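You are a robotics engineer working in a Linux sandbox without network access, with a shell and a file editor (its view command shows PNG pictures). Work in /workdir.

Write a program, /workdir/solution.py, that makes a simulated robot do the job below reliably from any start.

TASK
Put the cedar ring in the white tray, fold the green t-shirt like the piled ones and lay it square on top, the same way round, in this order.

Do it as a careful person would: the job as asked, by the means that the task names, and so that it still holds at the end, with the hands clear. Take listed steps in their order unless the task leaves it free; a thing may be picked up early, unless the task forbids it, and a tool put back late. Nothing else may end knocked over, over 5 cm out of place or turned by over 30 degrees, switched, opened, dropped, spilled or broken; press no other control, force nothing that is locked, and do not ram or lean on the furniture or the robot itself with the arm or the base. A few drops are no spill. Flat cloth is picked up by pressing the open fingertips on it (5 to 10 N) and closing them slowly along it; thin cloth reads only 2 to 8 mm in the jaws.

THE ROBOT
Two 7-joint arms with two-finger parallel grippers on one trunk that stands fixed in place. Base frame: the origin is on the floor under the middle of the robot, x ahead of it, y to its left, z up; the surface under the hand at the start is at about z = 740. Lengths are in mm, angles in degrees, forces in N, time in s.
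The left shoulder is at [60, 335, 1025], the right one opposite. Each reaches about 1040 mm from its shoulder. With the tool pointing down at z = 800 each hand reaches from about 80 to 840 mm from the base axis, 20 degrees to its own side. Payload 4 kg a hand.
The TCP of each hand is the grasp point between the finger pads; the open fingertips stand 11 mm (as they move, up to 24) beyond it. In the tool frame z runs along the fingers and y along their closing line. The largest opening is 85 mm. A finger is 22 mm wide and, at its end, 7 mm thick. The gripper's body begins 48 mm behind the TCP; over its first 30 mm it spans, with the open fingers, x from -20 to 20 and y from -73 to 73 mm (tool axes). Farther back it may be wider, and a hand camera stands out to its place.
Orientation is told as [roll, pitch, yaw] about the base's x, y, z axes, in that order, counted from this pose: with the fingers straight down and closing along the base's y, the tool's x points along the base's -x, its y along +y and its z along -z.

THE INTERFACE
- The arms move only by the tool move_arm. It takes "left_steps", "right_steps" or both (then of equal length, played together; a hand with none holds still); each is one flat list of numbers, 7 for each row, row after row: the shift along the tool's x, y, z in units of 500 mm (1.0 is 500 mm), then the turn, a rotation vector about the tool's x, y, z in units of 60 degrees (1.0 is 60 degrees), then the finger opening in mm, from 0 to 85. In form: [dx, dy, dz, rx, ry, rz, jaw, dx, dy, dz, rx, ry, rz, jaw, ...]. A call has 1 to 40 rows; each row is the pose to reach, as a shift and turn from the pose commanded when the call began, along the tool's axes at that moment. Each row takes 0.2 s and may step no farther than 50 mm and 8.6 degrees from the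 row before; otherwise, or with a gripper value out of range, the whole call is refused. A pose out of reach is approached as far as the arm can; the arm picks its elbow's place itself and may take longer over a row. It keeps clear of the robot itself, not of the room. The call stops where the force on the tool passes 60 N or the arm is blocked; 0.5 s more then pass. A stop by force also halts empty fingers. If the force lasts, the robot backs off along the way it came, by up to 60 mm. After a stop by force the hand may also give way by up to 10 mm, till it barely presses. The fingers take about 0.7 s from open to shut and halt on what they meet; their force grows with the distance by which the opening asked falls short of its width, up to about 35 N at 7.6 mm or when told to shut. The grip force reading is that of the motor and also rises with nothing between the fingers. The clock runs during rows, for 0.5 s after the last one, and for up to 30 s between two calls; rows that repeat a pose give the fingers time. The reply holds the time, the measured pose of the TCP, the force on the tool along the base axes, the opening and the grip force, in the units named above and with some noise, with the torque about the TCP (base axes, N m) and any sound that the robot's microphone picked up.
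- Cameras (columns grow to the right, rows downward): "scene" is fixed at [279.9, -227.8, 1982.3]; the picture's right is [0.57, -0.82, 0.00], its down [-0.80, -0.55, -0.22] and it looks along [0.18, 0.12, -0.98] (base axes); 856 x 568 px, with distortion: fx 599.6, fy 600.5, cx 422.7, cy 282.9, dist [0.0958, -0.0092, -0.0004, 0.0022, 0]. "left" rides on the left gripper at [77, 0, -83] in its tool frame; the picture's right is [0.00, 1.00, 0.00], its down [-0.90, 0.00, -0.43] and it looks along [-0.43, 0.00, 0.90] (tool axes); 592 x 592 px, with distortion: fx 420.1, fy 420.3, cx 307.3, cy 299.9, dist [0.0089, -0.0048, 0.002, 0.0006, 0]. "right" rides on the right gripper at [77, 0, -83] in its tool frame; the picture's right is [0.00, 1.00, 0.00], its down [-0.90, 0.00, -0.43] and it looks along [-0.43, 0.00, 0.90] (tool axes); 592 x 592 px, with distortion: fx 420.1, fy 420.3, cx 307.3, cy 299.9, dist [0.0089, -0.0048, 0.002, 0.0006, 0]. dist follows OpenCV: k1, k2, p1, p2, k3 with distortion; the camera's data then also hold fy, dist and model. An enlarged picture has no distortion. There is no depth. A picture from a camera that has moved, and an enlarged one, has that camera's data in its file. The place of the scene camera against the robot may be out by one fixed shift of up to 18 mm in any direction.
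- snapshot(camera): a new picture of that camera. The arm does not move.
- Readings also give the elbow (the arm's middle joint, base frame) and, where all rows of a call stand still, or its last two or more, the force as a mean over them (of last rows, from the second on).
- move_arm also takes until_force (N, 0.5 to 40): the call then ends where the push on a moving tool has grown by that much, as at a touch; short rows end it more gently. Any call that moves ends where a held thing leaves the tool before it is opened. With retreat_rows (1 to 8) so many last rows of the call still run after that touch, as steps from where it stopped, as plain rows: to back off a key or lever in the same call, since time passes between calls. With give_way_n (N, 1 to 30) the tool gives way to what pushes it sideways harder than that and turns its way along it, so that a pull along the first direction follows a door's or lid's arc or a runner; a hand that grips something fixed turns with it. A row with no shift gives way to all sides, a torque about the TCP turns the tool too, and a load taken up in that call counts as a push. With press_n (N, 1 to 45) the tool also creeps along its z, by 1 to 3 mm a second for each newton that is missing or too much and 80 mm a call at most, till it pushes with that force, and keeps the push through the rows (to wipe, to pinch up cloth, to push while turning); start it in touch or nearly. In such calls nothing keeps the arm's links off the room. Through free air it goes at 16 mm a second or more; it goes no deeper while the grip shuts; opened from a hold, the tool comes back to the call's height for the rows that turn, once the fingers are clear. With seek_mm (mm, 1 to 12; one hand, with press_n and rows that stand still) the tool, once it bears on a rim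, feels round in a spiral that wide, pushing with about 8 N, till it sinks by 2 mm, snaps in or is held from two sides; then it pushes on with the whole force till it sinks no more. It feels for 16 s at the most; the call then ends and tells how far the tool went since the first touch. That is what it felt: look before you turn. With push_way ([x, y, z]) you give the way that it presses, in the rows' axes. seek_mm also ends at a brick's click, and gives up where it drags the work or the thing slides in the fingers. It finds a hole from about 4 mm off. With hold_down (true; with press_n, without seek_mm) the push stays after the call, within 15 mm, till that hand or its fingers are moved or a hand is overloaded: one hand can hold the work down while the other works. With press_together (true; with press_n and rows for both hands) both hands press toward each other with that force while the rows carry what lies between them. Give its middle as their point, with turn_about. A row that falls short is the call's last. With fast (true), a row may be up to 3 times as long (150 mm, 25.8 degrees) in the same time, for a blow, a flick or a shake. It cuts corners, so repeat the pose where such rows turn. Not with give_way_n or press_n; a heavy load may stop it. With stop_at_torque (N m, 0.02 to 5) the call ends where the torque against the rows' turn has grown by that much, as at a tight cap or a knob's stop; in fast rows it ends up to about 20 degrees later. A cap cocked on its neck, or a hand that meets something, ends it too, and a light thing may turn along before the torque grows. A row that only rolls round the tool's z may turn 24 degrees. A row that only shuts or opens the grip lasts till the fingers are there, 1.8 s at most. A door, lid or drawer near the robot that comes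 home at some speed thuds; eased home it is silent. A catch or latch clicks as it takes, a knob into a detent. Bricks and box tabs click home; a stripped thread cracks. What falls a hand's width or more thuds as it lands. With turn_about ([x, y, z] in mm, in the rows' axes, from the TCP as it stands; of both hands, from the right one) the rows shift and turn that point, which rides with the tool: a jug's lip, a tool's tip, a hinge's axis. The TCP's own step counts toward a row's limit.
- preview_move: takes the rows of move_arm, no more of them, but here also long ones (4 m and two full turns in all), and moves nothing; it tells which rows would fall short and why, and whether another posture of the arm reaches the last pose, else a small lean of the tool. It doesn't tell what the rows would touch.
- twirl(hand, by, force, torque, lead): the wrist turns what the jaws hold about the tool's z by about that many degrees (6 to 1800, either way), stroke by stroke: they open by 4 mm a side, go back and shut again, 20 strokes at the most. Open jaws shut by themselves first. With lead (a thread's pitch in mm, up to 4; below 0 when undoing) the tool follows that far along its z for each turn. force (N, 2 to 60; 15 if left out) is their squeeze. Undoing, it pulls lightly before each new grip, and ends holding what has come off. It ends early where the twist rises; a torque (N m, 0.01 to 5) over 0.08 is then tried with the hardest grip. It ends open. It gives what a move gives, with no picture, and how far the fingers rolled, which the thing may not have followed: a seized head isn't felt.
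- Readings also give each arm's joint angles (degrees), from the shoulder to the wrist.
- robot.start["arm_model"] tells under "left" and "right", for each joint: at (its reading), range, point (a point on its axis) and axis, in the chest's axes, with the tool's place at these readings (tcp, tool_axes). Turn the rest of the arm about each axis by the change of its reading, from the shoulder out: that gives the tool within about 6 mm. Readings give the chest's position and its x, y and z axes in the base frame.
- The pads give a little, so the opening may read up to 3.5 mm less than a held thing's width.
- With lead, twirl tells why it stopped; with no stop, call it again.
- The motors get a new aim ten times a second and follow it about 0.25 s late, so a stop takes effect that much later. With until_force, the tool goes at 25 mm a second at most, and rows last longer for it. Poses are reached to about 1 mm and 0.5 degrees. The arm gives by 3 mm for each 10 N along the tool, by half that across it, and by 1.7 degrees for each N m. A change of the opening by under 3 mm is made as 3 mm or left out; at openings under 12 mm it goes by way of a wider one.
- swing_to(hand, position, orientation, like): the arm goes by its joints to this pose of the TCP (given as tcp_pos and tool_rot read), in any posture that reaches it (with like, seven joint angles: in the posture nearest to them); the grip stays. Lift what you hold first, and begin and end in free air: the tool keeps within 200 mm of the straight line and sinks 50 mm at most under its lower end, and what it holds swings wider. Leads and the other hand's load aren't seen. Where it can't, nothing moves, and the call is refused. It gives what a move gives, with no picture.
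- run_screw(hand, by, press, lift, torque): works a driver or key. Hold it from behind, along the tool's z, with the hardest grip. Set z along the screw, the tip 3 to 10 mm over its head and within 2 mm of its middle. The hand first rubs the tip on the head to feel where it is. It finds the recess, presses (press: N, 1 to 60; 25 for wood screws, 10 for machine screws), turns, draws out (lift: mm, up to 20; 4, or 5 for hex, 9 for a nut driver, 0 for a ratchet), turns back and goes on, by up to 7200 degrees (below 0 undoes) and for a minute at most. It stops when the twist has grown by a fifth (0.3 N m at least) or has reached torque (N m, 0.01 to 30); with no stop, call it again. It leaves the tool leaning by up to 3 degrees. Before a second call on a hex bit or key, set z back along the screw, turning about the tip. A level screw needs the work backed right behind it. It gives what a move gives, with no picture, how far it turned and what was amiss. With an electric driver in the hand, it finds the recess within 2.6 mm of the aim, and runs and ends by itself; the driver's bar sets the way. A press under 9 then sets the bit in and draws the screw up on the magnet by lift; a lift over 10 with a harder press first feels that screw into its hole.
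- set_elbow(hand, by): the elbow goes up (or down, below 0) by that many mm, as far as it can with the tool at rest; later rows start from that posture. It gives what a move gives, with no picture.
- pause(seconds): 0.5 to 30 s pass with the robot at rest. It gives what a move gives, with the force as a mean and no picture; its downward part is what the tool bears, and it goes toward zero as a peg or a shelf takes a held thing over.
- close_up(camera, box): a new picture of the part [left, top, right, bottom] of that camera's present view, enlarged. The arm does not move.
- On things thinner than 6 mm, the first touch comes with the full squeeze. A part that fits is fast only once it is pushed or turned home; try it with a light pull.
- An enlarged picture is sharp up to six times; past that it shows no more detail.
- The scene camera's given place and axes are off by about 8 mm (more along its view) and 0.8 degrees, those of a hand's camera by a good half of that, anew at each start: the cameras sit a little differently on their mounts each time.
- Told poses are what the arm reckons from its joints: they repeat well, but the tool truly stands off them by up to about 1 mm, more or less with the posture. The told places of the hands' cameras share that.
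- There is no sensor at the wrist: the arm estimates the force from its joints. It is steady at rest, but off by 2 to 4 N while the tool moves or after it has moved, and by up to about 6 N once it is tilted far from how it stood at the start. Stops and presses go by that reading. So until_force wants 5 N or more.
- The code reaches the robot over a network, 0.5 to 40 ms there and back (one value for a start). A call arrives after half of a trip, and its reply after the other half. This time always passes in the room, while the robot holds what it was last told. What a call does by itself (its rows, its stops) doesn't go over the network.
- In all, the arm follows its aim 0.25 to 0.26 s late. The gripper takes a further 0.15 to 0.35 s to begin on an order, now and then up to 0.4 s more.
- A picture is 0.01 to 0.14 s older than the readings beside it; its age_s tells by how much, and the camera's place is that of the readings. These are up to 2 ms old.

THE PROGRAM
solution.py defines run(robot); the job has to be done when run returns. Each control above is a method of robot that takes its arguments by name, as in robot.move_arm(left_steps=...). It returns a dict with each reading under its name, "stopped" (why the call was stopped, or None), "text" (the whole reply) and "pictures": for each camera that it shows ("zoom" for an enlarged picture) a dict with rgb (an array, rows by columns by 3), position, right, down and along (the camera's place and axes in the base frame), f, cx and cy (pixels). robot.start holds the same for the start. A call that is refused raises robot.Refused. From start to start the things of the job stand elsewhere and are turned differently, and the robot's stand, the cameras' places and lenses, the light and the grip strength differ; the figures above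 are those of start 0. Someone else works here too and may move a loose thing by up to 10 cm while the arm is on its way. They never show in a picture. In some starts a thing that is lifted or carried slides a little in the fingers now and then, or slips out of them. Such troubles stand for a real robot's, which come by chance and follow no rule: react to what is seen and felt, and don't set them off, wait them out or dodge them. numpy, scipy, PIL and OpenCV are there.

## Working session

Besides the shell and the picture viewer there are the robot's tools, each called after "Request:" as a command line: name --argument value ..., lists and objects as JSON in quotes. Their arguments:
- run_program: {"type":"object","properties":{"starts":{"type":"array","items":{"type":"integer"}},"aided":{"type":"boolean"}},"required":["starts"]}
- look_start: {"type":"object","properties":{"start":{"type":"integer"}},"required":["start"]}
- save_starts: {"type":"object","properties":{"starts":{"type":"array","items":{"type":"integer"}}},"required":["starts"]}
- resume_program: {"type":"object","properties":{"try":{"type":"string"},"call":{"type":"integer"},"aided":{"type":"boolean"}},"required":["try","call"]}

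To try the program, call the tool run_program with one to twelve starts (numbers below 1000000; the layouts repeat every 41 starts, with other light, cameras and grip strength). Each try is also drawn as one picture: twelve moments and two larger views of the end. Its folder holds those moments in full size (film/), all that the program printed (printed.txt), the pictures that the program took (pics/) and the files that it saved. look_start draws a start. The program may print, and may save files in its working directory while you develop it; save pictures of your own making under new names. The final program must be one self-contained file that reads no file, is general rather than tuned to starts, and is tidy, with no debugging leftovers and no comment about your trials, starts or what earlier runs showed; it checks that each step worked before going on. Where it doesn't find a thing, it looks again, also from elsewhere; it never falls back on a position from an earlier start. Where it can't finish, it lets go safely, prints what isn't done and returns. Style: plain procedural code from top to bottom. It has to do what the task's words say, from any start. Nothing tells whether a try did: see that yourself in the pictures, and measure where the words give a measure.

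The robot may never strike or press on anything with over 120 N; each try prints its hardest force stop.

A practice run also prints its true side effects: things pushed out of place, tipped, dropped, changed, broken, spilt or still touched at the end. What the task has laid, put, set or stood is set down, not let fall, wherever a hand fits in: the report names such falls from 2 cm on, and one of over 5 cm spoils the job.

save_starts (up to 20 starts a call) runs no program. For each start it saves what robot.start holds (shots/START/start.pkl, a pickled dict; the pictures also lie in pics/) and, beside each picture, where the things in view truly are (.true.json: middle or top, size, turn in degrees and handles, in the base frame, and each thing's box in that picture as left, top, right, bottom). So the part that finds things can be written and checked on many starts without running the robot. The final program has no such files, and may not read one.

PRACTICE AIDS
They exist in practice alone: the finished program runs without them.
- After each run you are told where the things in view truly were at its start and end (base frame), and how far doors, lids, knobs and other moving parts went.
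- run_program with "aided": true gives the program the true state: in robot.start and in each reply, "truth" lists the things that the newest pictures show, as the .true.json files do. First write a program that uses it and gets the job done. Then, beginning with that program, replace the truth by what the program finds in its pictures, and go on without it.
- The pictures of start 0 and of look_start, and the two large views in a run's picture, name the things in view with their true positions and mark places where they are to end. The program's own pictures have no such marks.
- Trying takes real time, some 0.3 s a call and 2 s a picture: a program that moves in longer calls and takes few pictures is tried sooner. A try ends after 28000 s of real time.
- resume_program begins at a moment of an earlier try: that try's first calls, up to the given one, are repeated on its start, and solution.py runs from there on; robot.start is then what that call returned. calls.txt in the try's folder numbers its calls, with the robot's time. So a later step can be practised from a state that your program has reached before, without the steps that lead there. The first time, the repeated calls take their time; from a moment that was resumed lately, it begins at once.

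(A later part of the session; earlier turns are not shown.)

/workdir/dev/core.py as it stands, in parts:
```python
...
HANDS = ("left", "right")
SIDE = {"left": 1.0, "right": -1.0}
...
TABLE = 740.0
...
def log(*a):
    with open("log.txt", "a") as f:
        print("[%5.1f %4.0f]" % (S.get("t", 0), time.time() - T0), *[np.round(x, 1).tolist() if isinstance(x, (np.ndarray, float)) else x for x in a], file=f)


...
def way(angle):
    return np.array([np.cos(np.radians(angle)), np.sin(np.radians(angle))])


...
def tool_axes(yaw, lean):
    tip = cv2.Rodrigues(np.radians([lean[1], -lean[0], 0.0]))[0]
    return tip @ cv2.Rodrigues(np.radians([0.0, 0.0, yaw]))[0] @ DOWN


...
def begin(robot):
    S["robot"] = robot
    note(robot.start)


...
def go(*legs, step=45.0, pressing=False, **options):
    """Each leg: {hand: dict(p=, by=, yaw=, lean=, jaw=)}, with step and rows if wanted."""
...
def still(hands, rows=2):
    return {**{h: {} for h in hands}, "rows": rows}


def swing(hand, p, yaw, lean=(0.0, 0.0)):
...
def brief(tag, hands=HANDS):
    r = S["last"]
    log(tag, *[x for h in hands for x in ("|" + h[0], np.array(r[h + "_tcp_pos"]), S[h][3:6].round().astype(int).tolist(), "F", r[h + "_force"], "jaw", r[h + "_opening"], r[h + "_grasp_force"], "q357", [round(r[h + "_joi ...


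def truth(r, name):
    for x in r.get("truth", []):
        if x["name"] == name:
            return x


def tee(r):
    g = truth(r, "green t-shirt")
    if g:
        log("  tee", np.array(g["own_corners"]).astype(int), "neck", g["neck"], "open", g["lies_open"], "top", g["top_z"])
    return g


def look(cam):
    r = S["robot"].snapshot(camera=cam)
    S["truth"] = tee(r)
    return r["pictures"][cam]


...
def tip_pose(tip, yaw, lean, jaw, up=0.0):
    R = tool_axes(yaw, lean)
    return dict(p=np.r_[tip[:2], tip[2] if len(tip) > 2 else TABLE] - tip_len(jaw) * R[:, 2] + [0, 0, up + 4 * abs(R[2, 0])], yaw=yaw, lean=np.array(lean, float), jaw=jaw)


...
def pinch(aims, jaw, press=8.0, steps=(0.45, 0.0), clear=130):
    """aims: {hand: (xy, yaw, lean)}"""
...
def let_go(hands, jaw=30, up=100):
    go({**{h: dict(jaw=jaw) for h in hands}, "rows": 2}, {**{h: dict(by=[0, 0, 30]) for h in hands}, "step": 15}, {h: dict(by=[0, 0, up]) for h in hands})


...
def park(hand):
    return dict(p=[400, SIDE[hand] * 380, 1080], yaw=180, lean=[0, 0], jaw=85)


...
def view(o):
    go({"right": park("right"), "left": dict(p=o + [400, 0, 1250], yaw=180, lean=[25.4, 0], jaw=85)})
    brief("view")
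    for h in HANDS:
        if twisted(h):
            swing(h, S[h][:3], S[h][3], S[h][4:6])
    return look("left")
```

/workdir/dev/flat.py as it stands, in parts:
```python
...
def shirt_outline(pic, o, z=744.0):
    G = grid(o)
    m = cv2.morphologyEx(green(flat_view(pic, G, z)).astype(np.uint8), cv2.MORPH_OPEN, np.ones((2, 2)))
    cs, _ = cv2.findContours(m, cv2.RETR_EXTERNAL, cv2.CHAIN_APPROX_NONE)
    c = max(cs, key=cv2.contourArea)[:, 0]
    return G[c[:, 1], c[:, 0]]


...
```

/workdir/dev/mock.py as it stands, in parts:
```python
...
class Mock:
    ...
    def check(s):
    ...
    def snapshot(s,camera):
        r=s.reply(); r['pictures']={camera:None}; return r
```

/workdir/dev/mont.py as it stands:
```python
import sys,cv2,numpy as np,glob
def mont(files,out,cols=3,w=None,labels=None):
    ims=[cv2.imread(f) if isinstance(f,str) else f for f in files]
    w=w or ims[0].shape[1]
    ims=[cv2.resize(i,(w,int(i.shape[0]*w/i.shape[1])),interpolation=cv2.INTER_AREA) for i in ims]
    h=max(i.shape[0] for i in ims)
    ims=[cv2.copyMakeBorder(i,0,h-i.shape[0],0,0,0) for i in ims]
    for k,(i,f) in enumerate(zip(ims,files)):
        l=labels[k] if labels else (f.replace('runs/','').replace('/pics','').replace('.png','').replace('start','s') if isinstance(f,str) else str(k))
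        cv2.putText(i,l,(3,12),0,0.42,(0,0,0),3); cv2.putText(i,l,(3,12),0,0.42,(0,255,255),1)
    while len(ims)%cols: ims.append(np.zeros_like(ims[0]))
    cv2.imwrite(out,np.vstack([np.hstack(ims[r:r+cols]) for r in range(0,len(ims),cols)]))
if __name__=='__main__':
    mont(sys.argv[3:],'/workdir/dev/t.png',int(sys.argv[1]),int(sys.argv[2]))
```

View /workdir/dev/t.png

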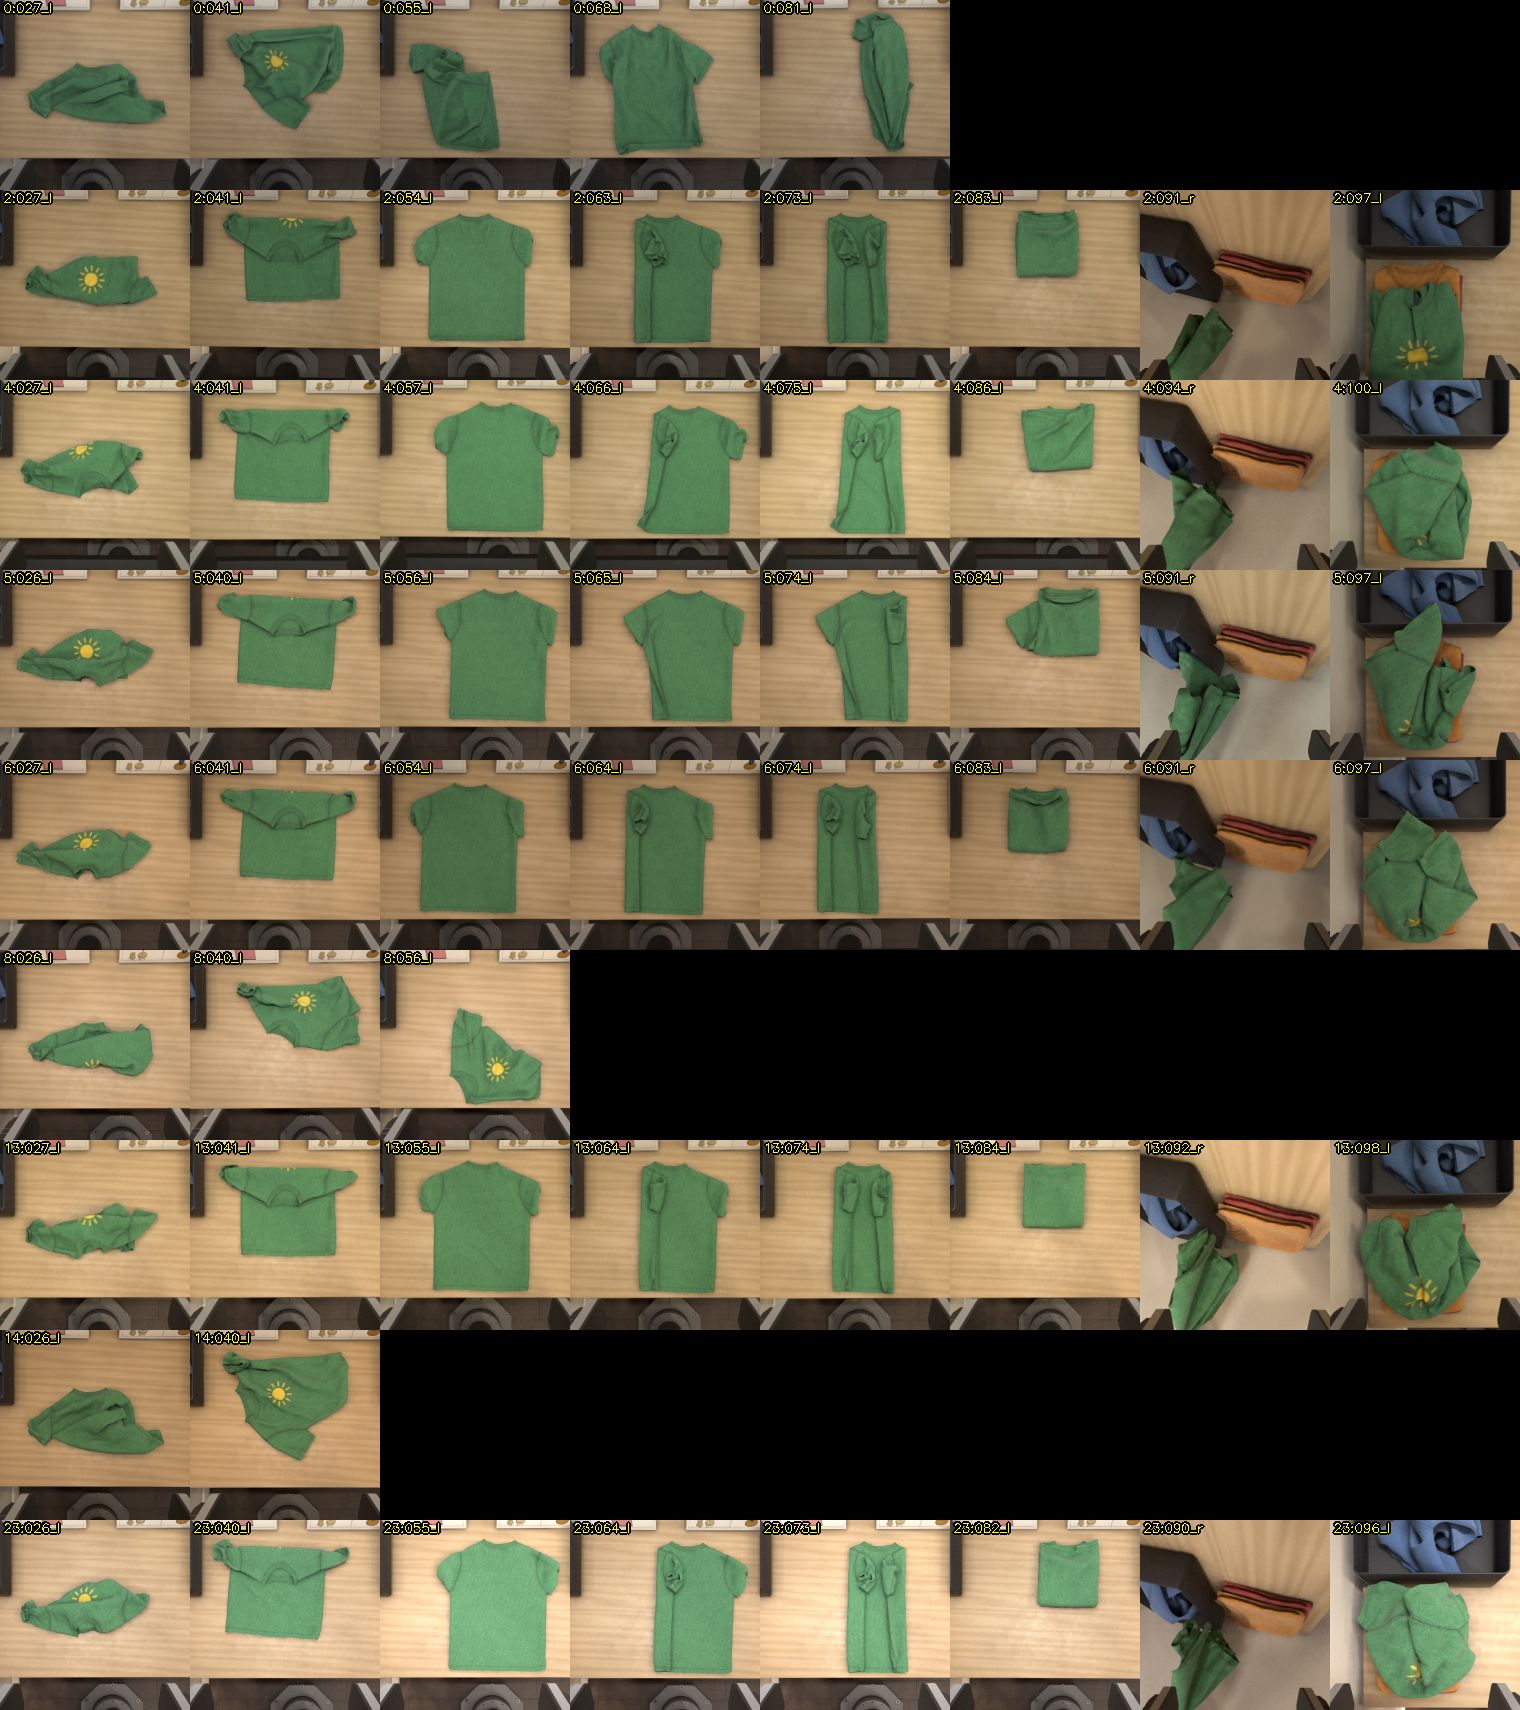

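```bash
cd /workdir
sed -n 52,62p runs/009_start13/calls.txt | cut -c1-120; grep -E "packet|half|shut|touch" runs/009_start13/log.txt | tail -8 | cut -c1-260;  python - <<'E'
import cv2,numpy as np
fs=['runs/009_start13/pics/074_left.png','runs/009_start13/pics/084_left.png','runs/009_start13/pics/092_right.png','runs/009_start2/pics/091_right.png','runs/009_start2/pics/097_left.png','runs/009_start23/pics/055_left.png']
ims=[cv2.imread(f)[20:400,110:490] for f in fs[:2]]+[cv2.imread(f)[212:,60:440] for f in fs[2:4]]+[cv2.imread(fs[4])[120:500,110:490],cv2.imread(fs[5])[20:400,150:530]]
cv2.imwrite('dev/t.png',np.vstack([np.hstack(ims[:3]),np.hstack(ims[3:])]))
E
```

```text
52 169.5 s move_arm
53 171.7 s move_arm
54 177.8 s move_arm
55 182.7 s move_arm
56 185.2 s move_arm
57 188.3 s move_arm
58 191.0 s swing_to
59 191.0 s snapshot
60 195.0 s move_arm
61 196.5 s move_arm
62 199.0 s move_arm
[150.7  616] touch |l [375.4, -148.6, 765.7] [179, 0, 0] F [-1.1, 2.5, 7.4] jaw 29.9 1.5 q357 [4, -4, -53] |r [709.4, -188.1, 765.4] [179, 0, 0] F [0.0, -0.4, 3.3] jaw 29.9 0.2 q357 [-16, 16, -21]
[156.9  664] shut [0.4 1.3] |l [376.2, -148.3, 766.4] [179, 0, 0] F [0.0, 2.0, 6.0] jaw 2.7 6.5 q357 [4, -4, -53] |r [709.4, -187.2, 766.1] [179, 0, 0] F [0.8, 0.8, 3.2] jaw 3.7 31.5 q357 [-16, 16, -21]
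[165.3  702] half {'left': array([ 4.12572341, 78.95854068]), 'right': array([  0.18402539, -91.26628853])}
[171.7  720] touch |l [372.9, 76.6, 767.8] [269, 0, -13] F [2.7, 2.4, 11.8] jaw 29.6 1.3 q357 [-4, -33, -89] |r [364.8, -102.0, 766.5] [89, 0, 11] F [3.2, 0.2, 9.0] jaw 32.3 1.6 q357 [-15, -3, -117]
[177.8  767] shut [-1.  -0.6] |l [372.4, 76.9, 768.8] [269, 0, -13] F [2.8, 3.3, 9.0] jaw 4.1 9.1 q357 [-3, -33, -89] |r [365.0, -101.4, 767.7] [89, 0, 11] F [4.2, 1.3, 5.7] jaw 4.4 5.8 q357 [-15, -4, -116]
[191.0  820] packet [217.1, 207.0] 212.9 [585.7, -12.1]
[196.5  834] touch |l [586.8, -12.2, 766.8] [89, 0, 0] F [0.0, 1.4, 6.9] jaw 34.7 0.4 q357 [-15, 16, 48]
[199.0  852] shut [2.2] |l [588.2, -12.4, 768.0] [89, 0, 0] F [1.7, 0.9, 8.2] jaw 4.8 20.6 q357 [-15, 16, 48]
```

View /workdir/dev/t.png

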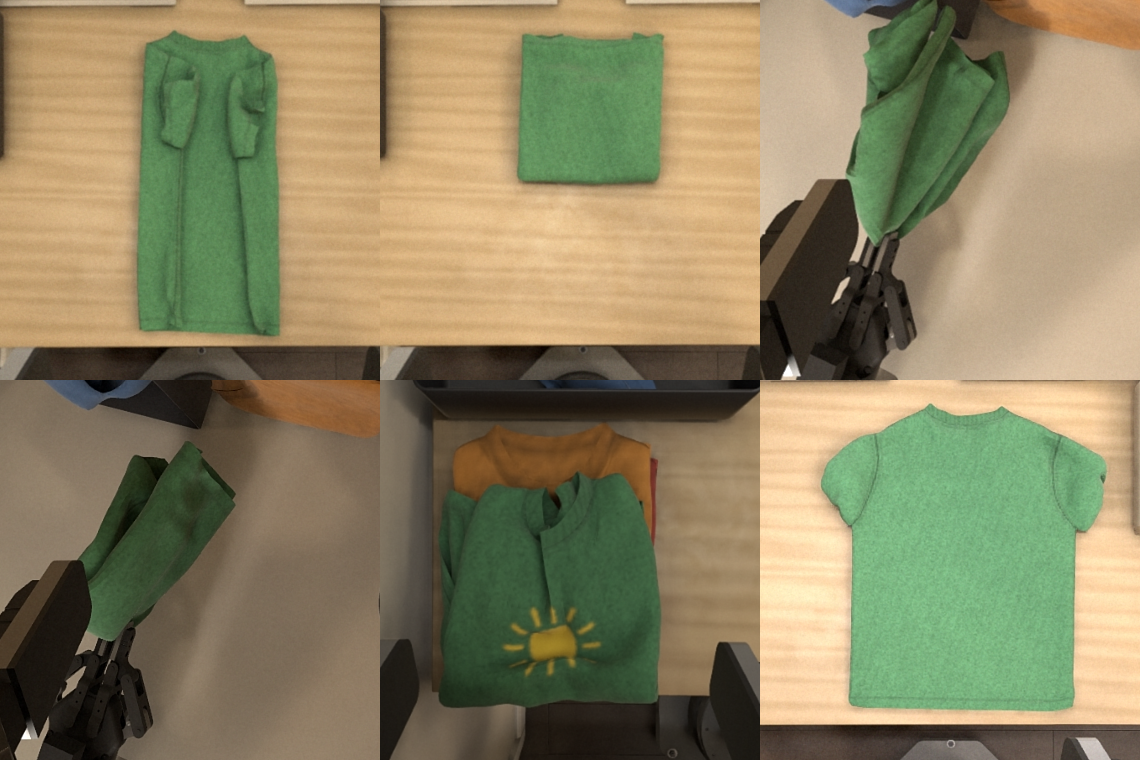

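```bash
cd /workdir; cat > dev/e7.py <<'E'

def edge_at(loc, axis, at, width, sign):
    band = loc[np.abs(loc[:, 1 - axis] - at) < width]
    return sign * np.max(sign * band[:, axis])


def take(contour, sign):
    """sign: -1 fold edge near, +1 far"""
    mid = (contour[:, 1].min() + contour[:, 1].max()) / 2
    edge = edge_at(contour, 0, mid, 30, sign)
    pts = {}
    for h in HANDS:
        v = edge_at(contour, 1, edge - sign * 35, 10, SIDE[h]) - SIDE[h] * 20
        pts[h] = np.array([edge_at(contour, 0, v, 8, sign) - sign * 8, v])
    log(pts)
    pinch({"left": (pts["left"], 90, np.array([0, -8.0])), "right": (pts["right"], 95, np.array([0, 22.0]))}, 34, press=10)
    return np.mean(list(pts.values()), 0), np.linalg.norm(pts["left"] - pts["right"])


def run(robot):
    begin(robot)
    o = np.zeros(3)
    contour = shirt_outline(robot.start["pictures"]["left"], o)
    m, gap = take(contour, -1)
    def pair(x, y, z, lean=22.0, left=-8.0):
        return {"left": tip_pose([x, y + gap / 2, z], 90, [0, left], 0), "right": tip_pose([x, y - gap / 2, z], 95, [0, lean], 0)}
    go(pair(m[0] + 30, m[1], 830), pair(m[0] + 150, m[1], 980), pair(450, m[1], 1010), still(HANDS, 3), step=30)
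    look("scene")
    go(pair(450, m[1], 960), pair(610, m[1], 800), pair(675, m[1], 762), step=20)
    let_go(HANDS, 34)
    contour = shirt_outline(view(o), o)
    m, gap = take(contour, 1)
    go(pair(m[0] - 30, m[1], 830), pair(m[0] - 150, m[1], 1000), pair(m[0] - 150, m[1], 1050), pair(585, 460, 1050, 45, 0), still(HANDS, 3), step=30)
    brief("hung")
    look("scene")
    go(pair(590, 460, 1005, 45, 0), pair(440, 460, 845, 40, 0), pair(378, 460, 802, 35, 0), step=20)
    brief("placed")
    let_go(HANDS, 34)
    go({"right": park("right"), "left": dict(p=o + [440, 440, 1050], yaw=180, lean=[25, 0], jaw=85)})
    look("left")
E
cat dev/core.py dev/flat.py dev/e7.py > solution.py; python -c "import ast;ast.parse(open('solution.py').read())"
```

```text
(no output)
```

Request:
resume_program --try "009_start13" --call 59 --aided true

```text
start 13: the program ran to its end; ended at 243 s after 18 calls; force stops 0; side effects: none; picture: runs/010_start13/film.png
truly, at the start (base frame, mm): cedar ring middle [485.0, 455.0, 790.0], turned -81.0 degrees; tee tray top [717.0, -460.0, 744.0], turned -90.0 degrees; green t-shirt middle [568.0, 4.0, 772.0], its own corners (two of the hem, then the upper outer ends) [[489.0, 0.0, 741.0], [561.0, 9.0, 741.0], [617.0, -94.0, 741.0], [513.0, 81.0, 741.0]], the middle of its top edge [652.0, -18.0, 745.0], 20% lying open; folded orange t-shirt middle [486.0, 460.0, 771.0], turned -89.0 degrees; folded red t-shirt middle [485.0, 452.0, 750.0], turned -91.0 degrees; blue shorts middle [721.0, 430.0, 775.0], its own corners (two of the hem, then the upper outer ends) [[672.0, 446.0, 745.0], [714.0, 330.0, 745.0], [755.0, 379.0, 745.0], [752.0, 423.0, 745.0]], the middle of its top edge [815.0, 459.0,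 749.0], 26% lying open; tub middle [717.0, 430.0, 777.0], turned -90.0 degrees
truly, at the end (base frame, mm): cedar ring middle [693.0, -460.0, 752.0], turned -79.0 degrees; tee tray top [717.0, -460.0, 744.0], turned -90.0 degrees; green t-shirt middle [473.0, 467.0, 795.0], its own corners (two of the hem, then the upper outer ends) [[536.0, 347.0, 750.0], [564.0, 598.0, 766.0], [533.0, 576.0, 762.0], [535.0, 375.0, 788.0]], the middle of its top edge [527.0, 462.0, 802.0], 32% lying open; folded orange t-shirt middle [486.0, 459.0, 771.0], turned -90.0 degrees; folded red t-shirt middle [485.0, 451.0, 750.0], turned -92.0 degrees; cedar block middle [445.0, -485.0, 779.0], turned -73.0 degrees; brush middle [520.0, -485.0, 784.0], turned -88.0 degrees; folded grey shorts middle [486.0, -482.0, 763.0], turned -89.0 degrees; folded black shorts middle [473.0, -492.0, 747.0], turned -91.0 degrees; blue shorts middle [721.0, 430.0, 775.0], its own corners (two of the hem, then the upper outer ends) [[672.0, 446.0, 745.0], [714.0, 330.0, 745.0], [755.0, 379.0, 745.0], [752.0, 423.0, 745.0]], the middle of its top edge [815.0, 459.0, 749.0], 26% lying open; tub middle [717.0, 430.0, 777.0], turned -90.0 degrees
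```

```bash
cd /workdir; cut -c1-260 runs/010_start13/log.txt; ls runs/010_start13/pics runs/010_start13/film; python dev/mont.py 2 700 $(ls runs/010_start13/pics/*.png | tail -4)
```

```text
[191.0  540] {'left': array([588.,  70.]), 'right': array([588., -94.])}
[197.2  557] touch |l [590.7, 72.3, 769.7] [90, 0, -8] F [1.0, 1.9, 11.1] jaw 33.3 1.5 q357 [-16, 7, 62] |r [591.6, -101.4, 770.0] [95, 0, 22] F [4.3, 2.2, 11.5] jaw 33.7 1.9 q357 [0, -34, -71]
[200.2  573] shut [-0.2 -0.8] |l [591.3, 72.5, 771.5] [90, 0, -8] F [3.3, -0.5, 9.2] jaw 6.5 19.9 q357 [-16, 7, 62] |r [590.9, -102.7, 771.7] [95, 0, 22] F [4.4, 1.3, 9.3] jaw 6.1 17.9 q357 [0, -34, -71]
[205.5  608]   tee [[457, -101, 825], [447, 50, 824], [441, 35, 892], [447, -80, 908]] neck [417.0, -5.0, 811.0] open 0.1 top 1030.0
[216.2  651] view |l [399.2, -0.3, 1249.6] [180, 26, 0] F [0.5, 2.7, 1.3] jaw 85.3 0.0 q357 [-1, 22, -54] |r [401.1, -380.1, 1079.9] [180, 0, 0] F [3.2, 0.4, -0.2] jaw 85.3 0.0 q357 [1, 0, 9]
[216.2  652]   tee [[523, -106, 755], [525, 51, 747], [567, 31, 755], [581, -75, 754]] neck [483.0, -7.0, 742.0] open 0.3 top 780.0
[216.2  652] {'left': array([700.,  70.]), 'right': array([704., -92.])}
[222.6  675] touch |l [701.1, 71.8, 770.2] [90, 0, -8] F [-1.6, 2.7, 11.5] jaw 34.7 1.9 q357 [-16, 8, 68] |r [705.7, -99.8, 770.0] [95, 0, 22] F [2.4, 1.8, 8.5] jaw 34.7 1.9 q357 [5, -31, -80]
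[224.3  684] shut [-0.5  0.3] |l [701.8, 71.7, 770.2] [90, 0, -8] F [1.3, 1.6, 7.7] jaw 2.0 31.1 q357 [-16, 8, 68] |r [704.7, -100.2, 769.8] [95, 0, 22] F [3.7, 1.7, 7.3] jaw 2.0 31.7 q357 [5, -31, -80]
[231.2  718] hung |l [585.3, 539.9, 1074.0] [90, 0, 0] F [0.7, 2.4, 0.6] jaw 2.0 31.8 q357 [-12, 7, 108] |r [586.0, 362.0, 1070.4] [95, 6, 53] F [3.0, 3.1, -1.1] jaw 2.0 31.8 q357 [-2, -40, -113]
[231.2  719]   tee [[594, 335, 866], [611, 595, 856], [586, 564, 883], [588, 375, 914]] neck [571.0, 443.0, 811.0] open 0.2 top 1074.0
[236.1  748] placed |l [378.6, 541.3, 826.5] [90, 0, 0] F [1.0, 2.0, 0.9] jaw 2.0 31.1 q357 [-12, 10, 114] |r [378.4, 365.6, 822.7] [95, 0, 35] F [4.2, 0.9, 0.0] jaw 2.0 31.5 q357 [1, -38, -115]
[243.5  766]   tee [[536, 347, 750], [564, 598, 766], [533, 576, 762], [535, 375, 788]] neck [527.0, 462.0, 802.0] open 0.3 top 824.0
runs/010_start13/film:
00_0s.png
01_25s.png
02_46s.png
03_58s.png
04_76s.png
05_93s.png
06_114s.png
07_138s.png
08_165s.png
09_188s.png
10_221s.png
11_243s.png

runs/010_start13/pics:
085_left.json
085_left.png
091_scene.json
091_scene.png
095_left.json
095_left.png
101_scene.json
101_scene.png
106_left.json
106_left.png
```

View /workdir/dev/t.png

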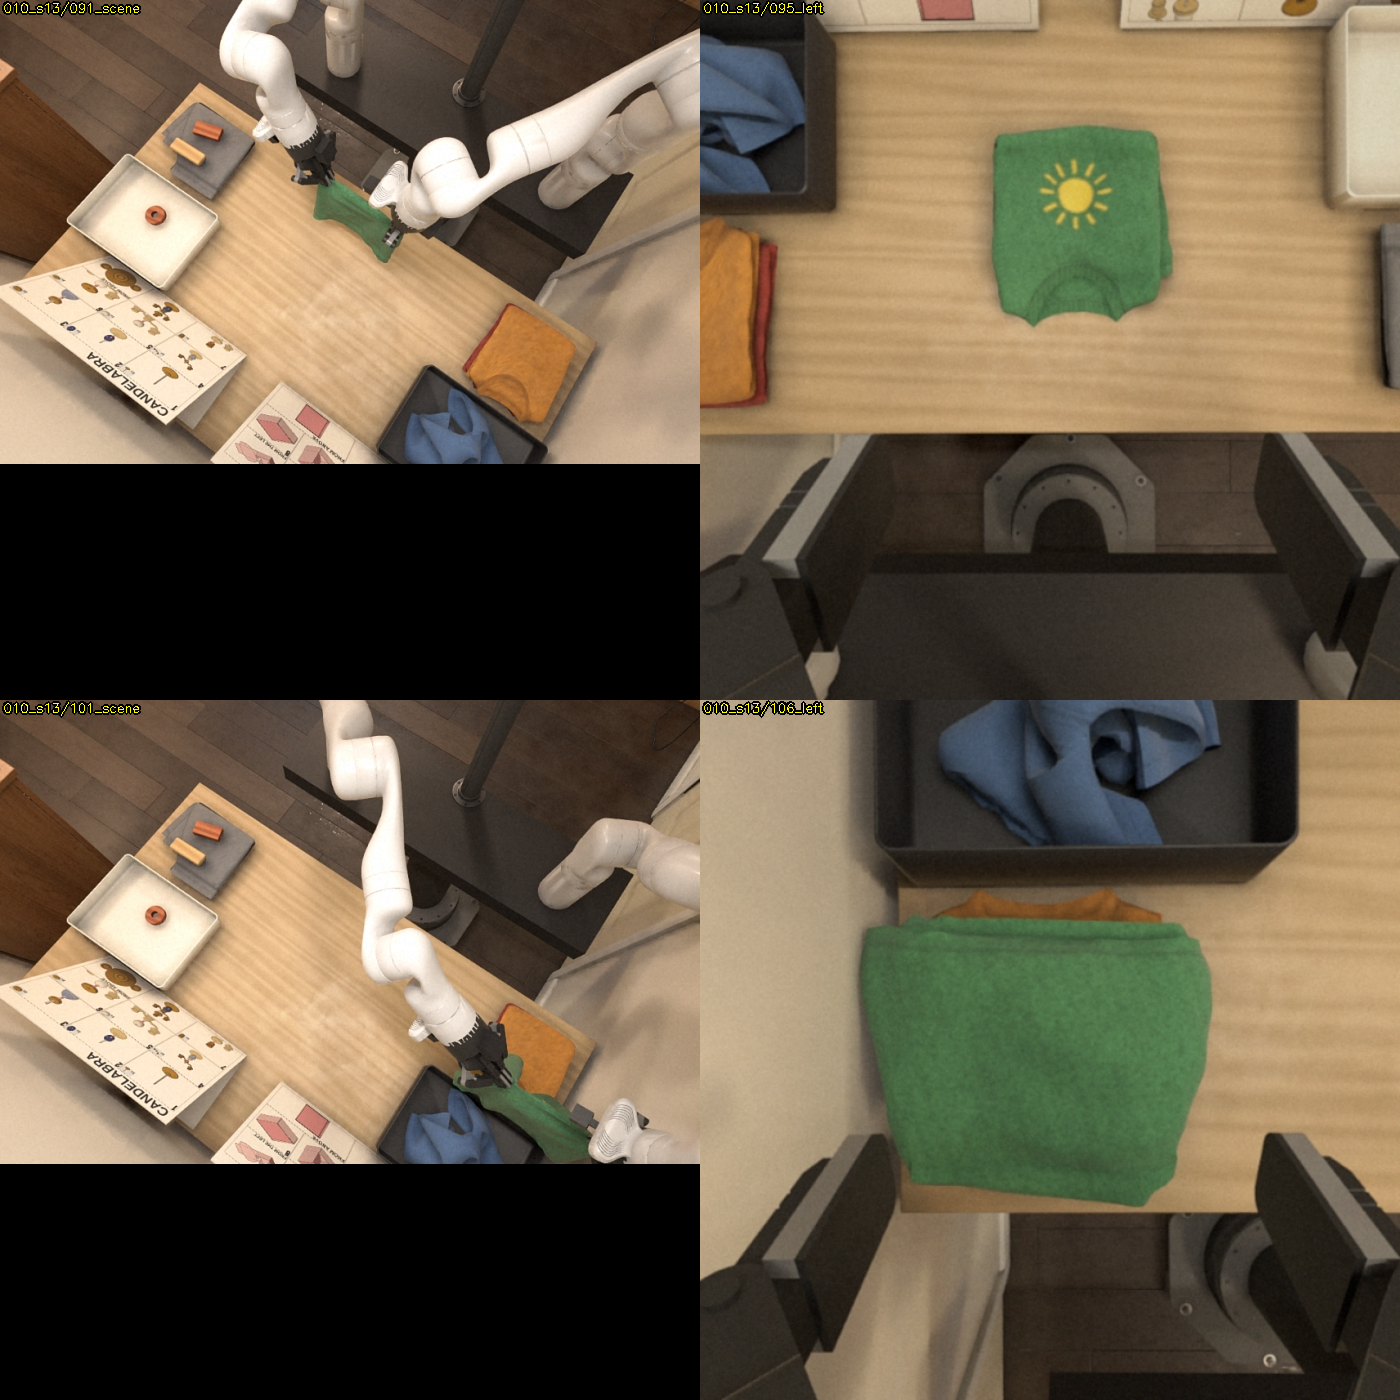

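```bash
cd /workdir
cat > dev/s1.py <<'E'

def camera_at(xy, yaw=180.0, z=TABLE + 615):
    lean = -25.4 * way(yaw)
    return dict(p=np.r_[xy, z] - tool_axes(yaw, lean) @ [77, 0, -83], yaw=yaw, lean=lean, jaw=85)


def run(robot):
    begin(robot)
    g = tee(robot.start)
    o = np.array(truth(robot.start, "tee tray")["top"]) - [717, -460, 744]
    for h in ("right", "left"):
        swing(h, park(h)["p"], 180)
    go({"left": camera_at([420, 50])})
    look("left")
    c = np.array(g["centre"][:2])
    go({"left": camera_at(c - [40, 0])})
    look("left")
    go({"left": camera_at(c - [40, 0], 90)})
    look("left")
    brief("cal")
    go({"left": camera_at([o[0] + 440, c[1] + 380]), "right": camera_at([o[0] + 440, c[1] - 380])})
    brief("sides")
    look("left")
    look("right")
    ring = o + [485, 455, 782]
    go({"left": tip_pose(ring, 180, [0, 0], 85, 60)})
    r = robot.snapshot(camera="left")
    log(truth(r, "cedar ring"))
E
cat dev/core.py dev/s1.py > solution.py
```

```text
(no output)
```

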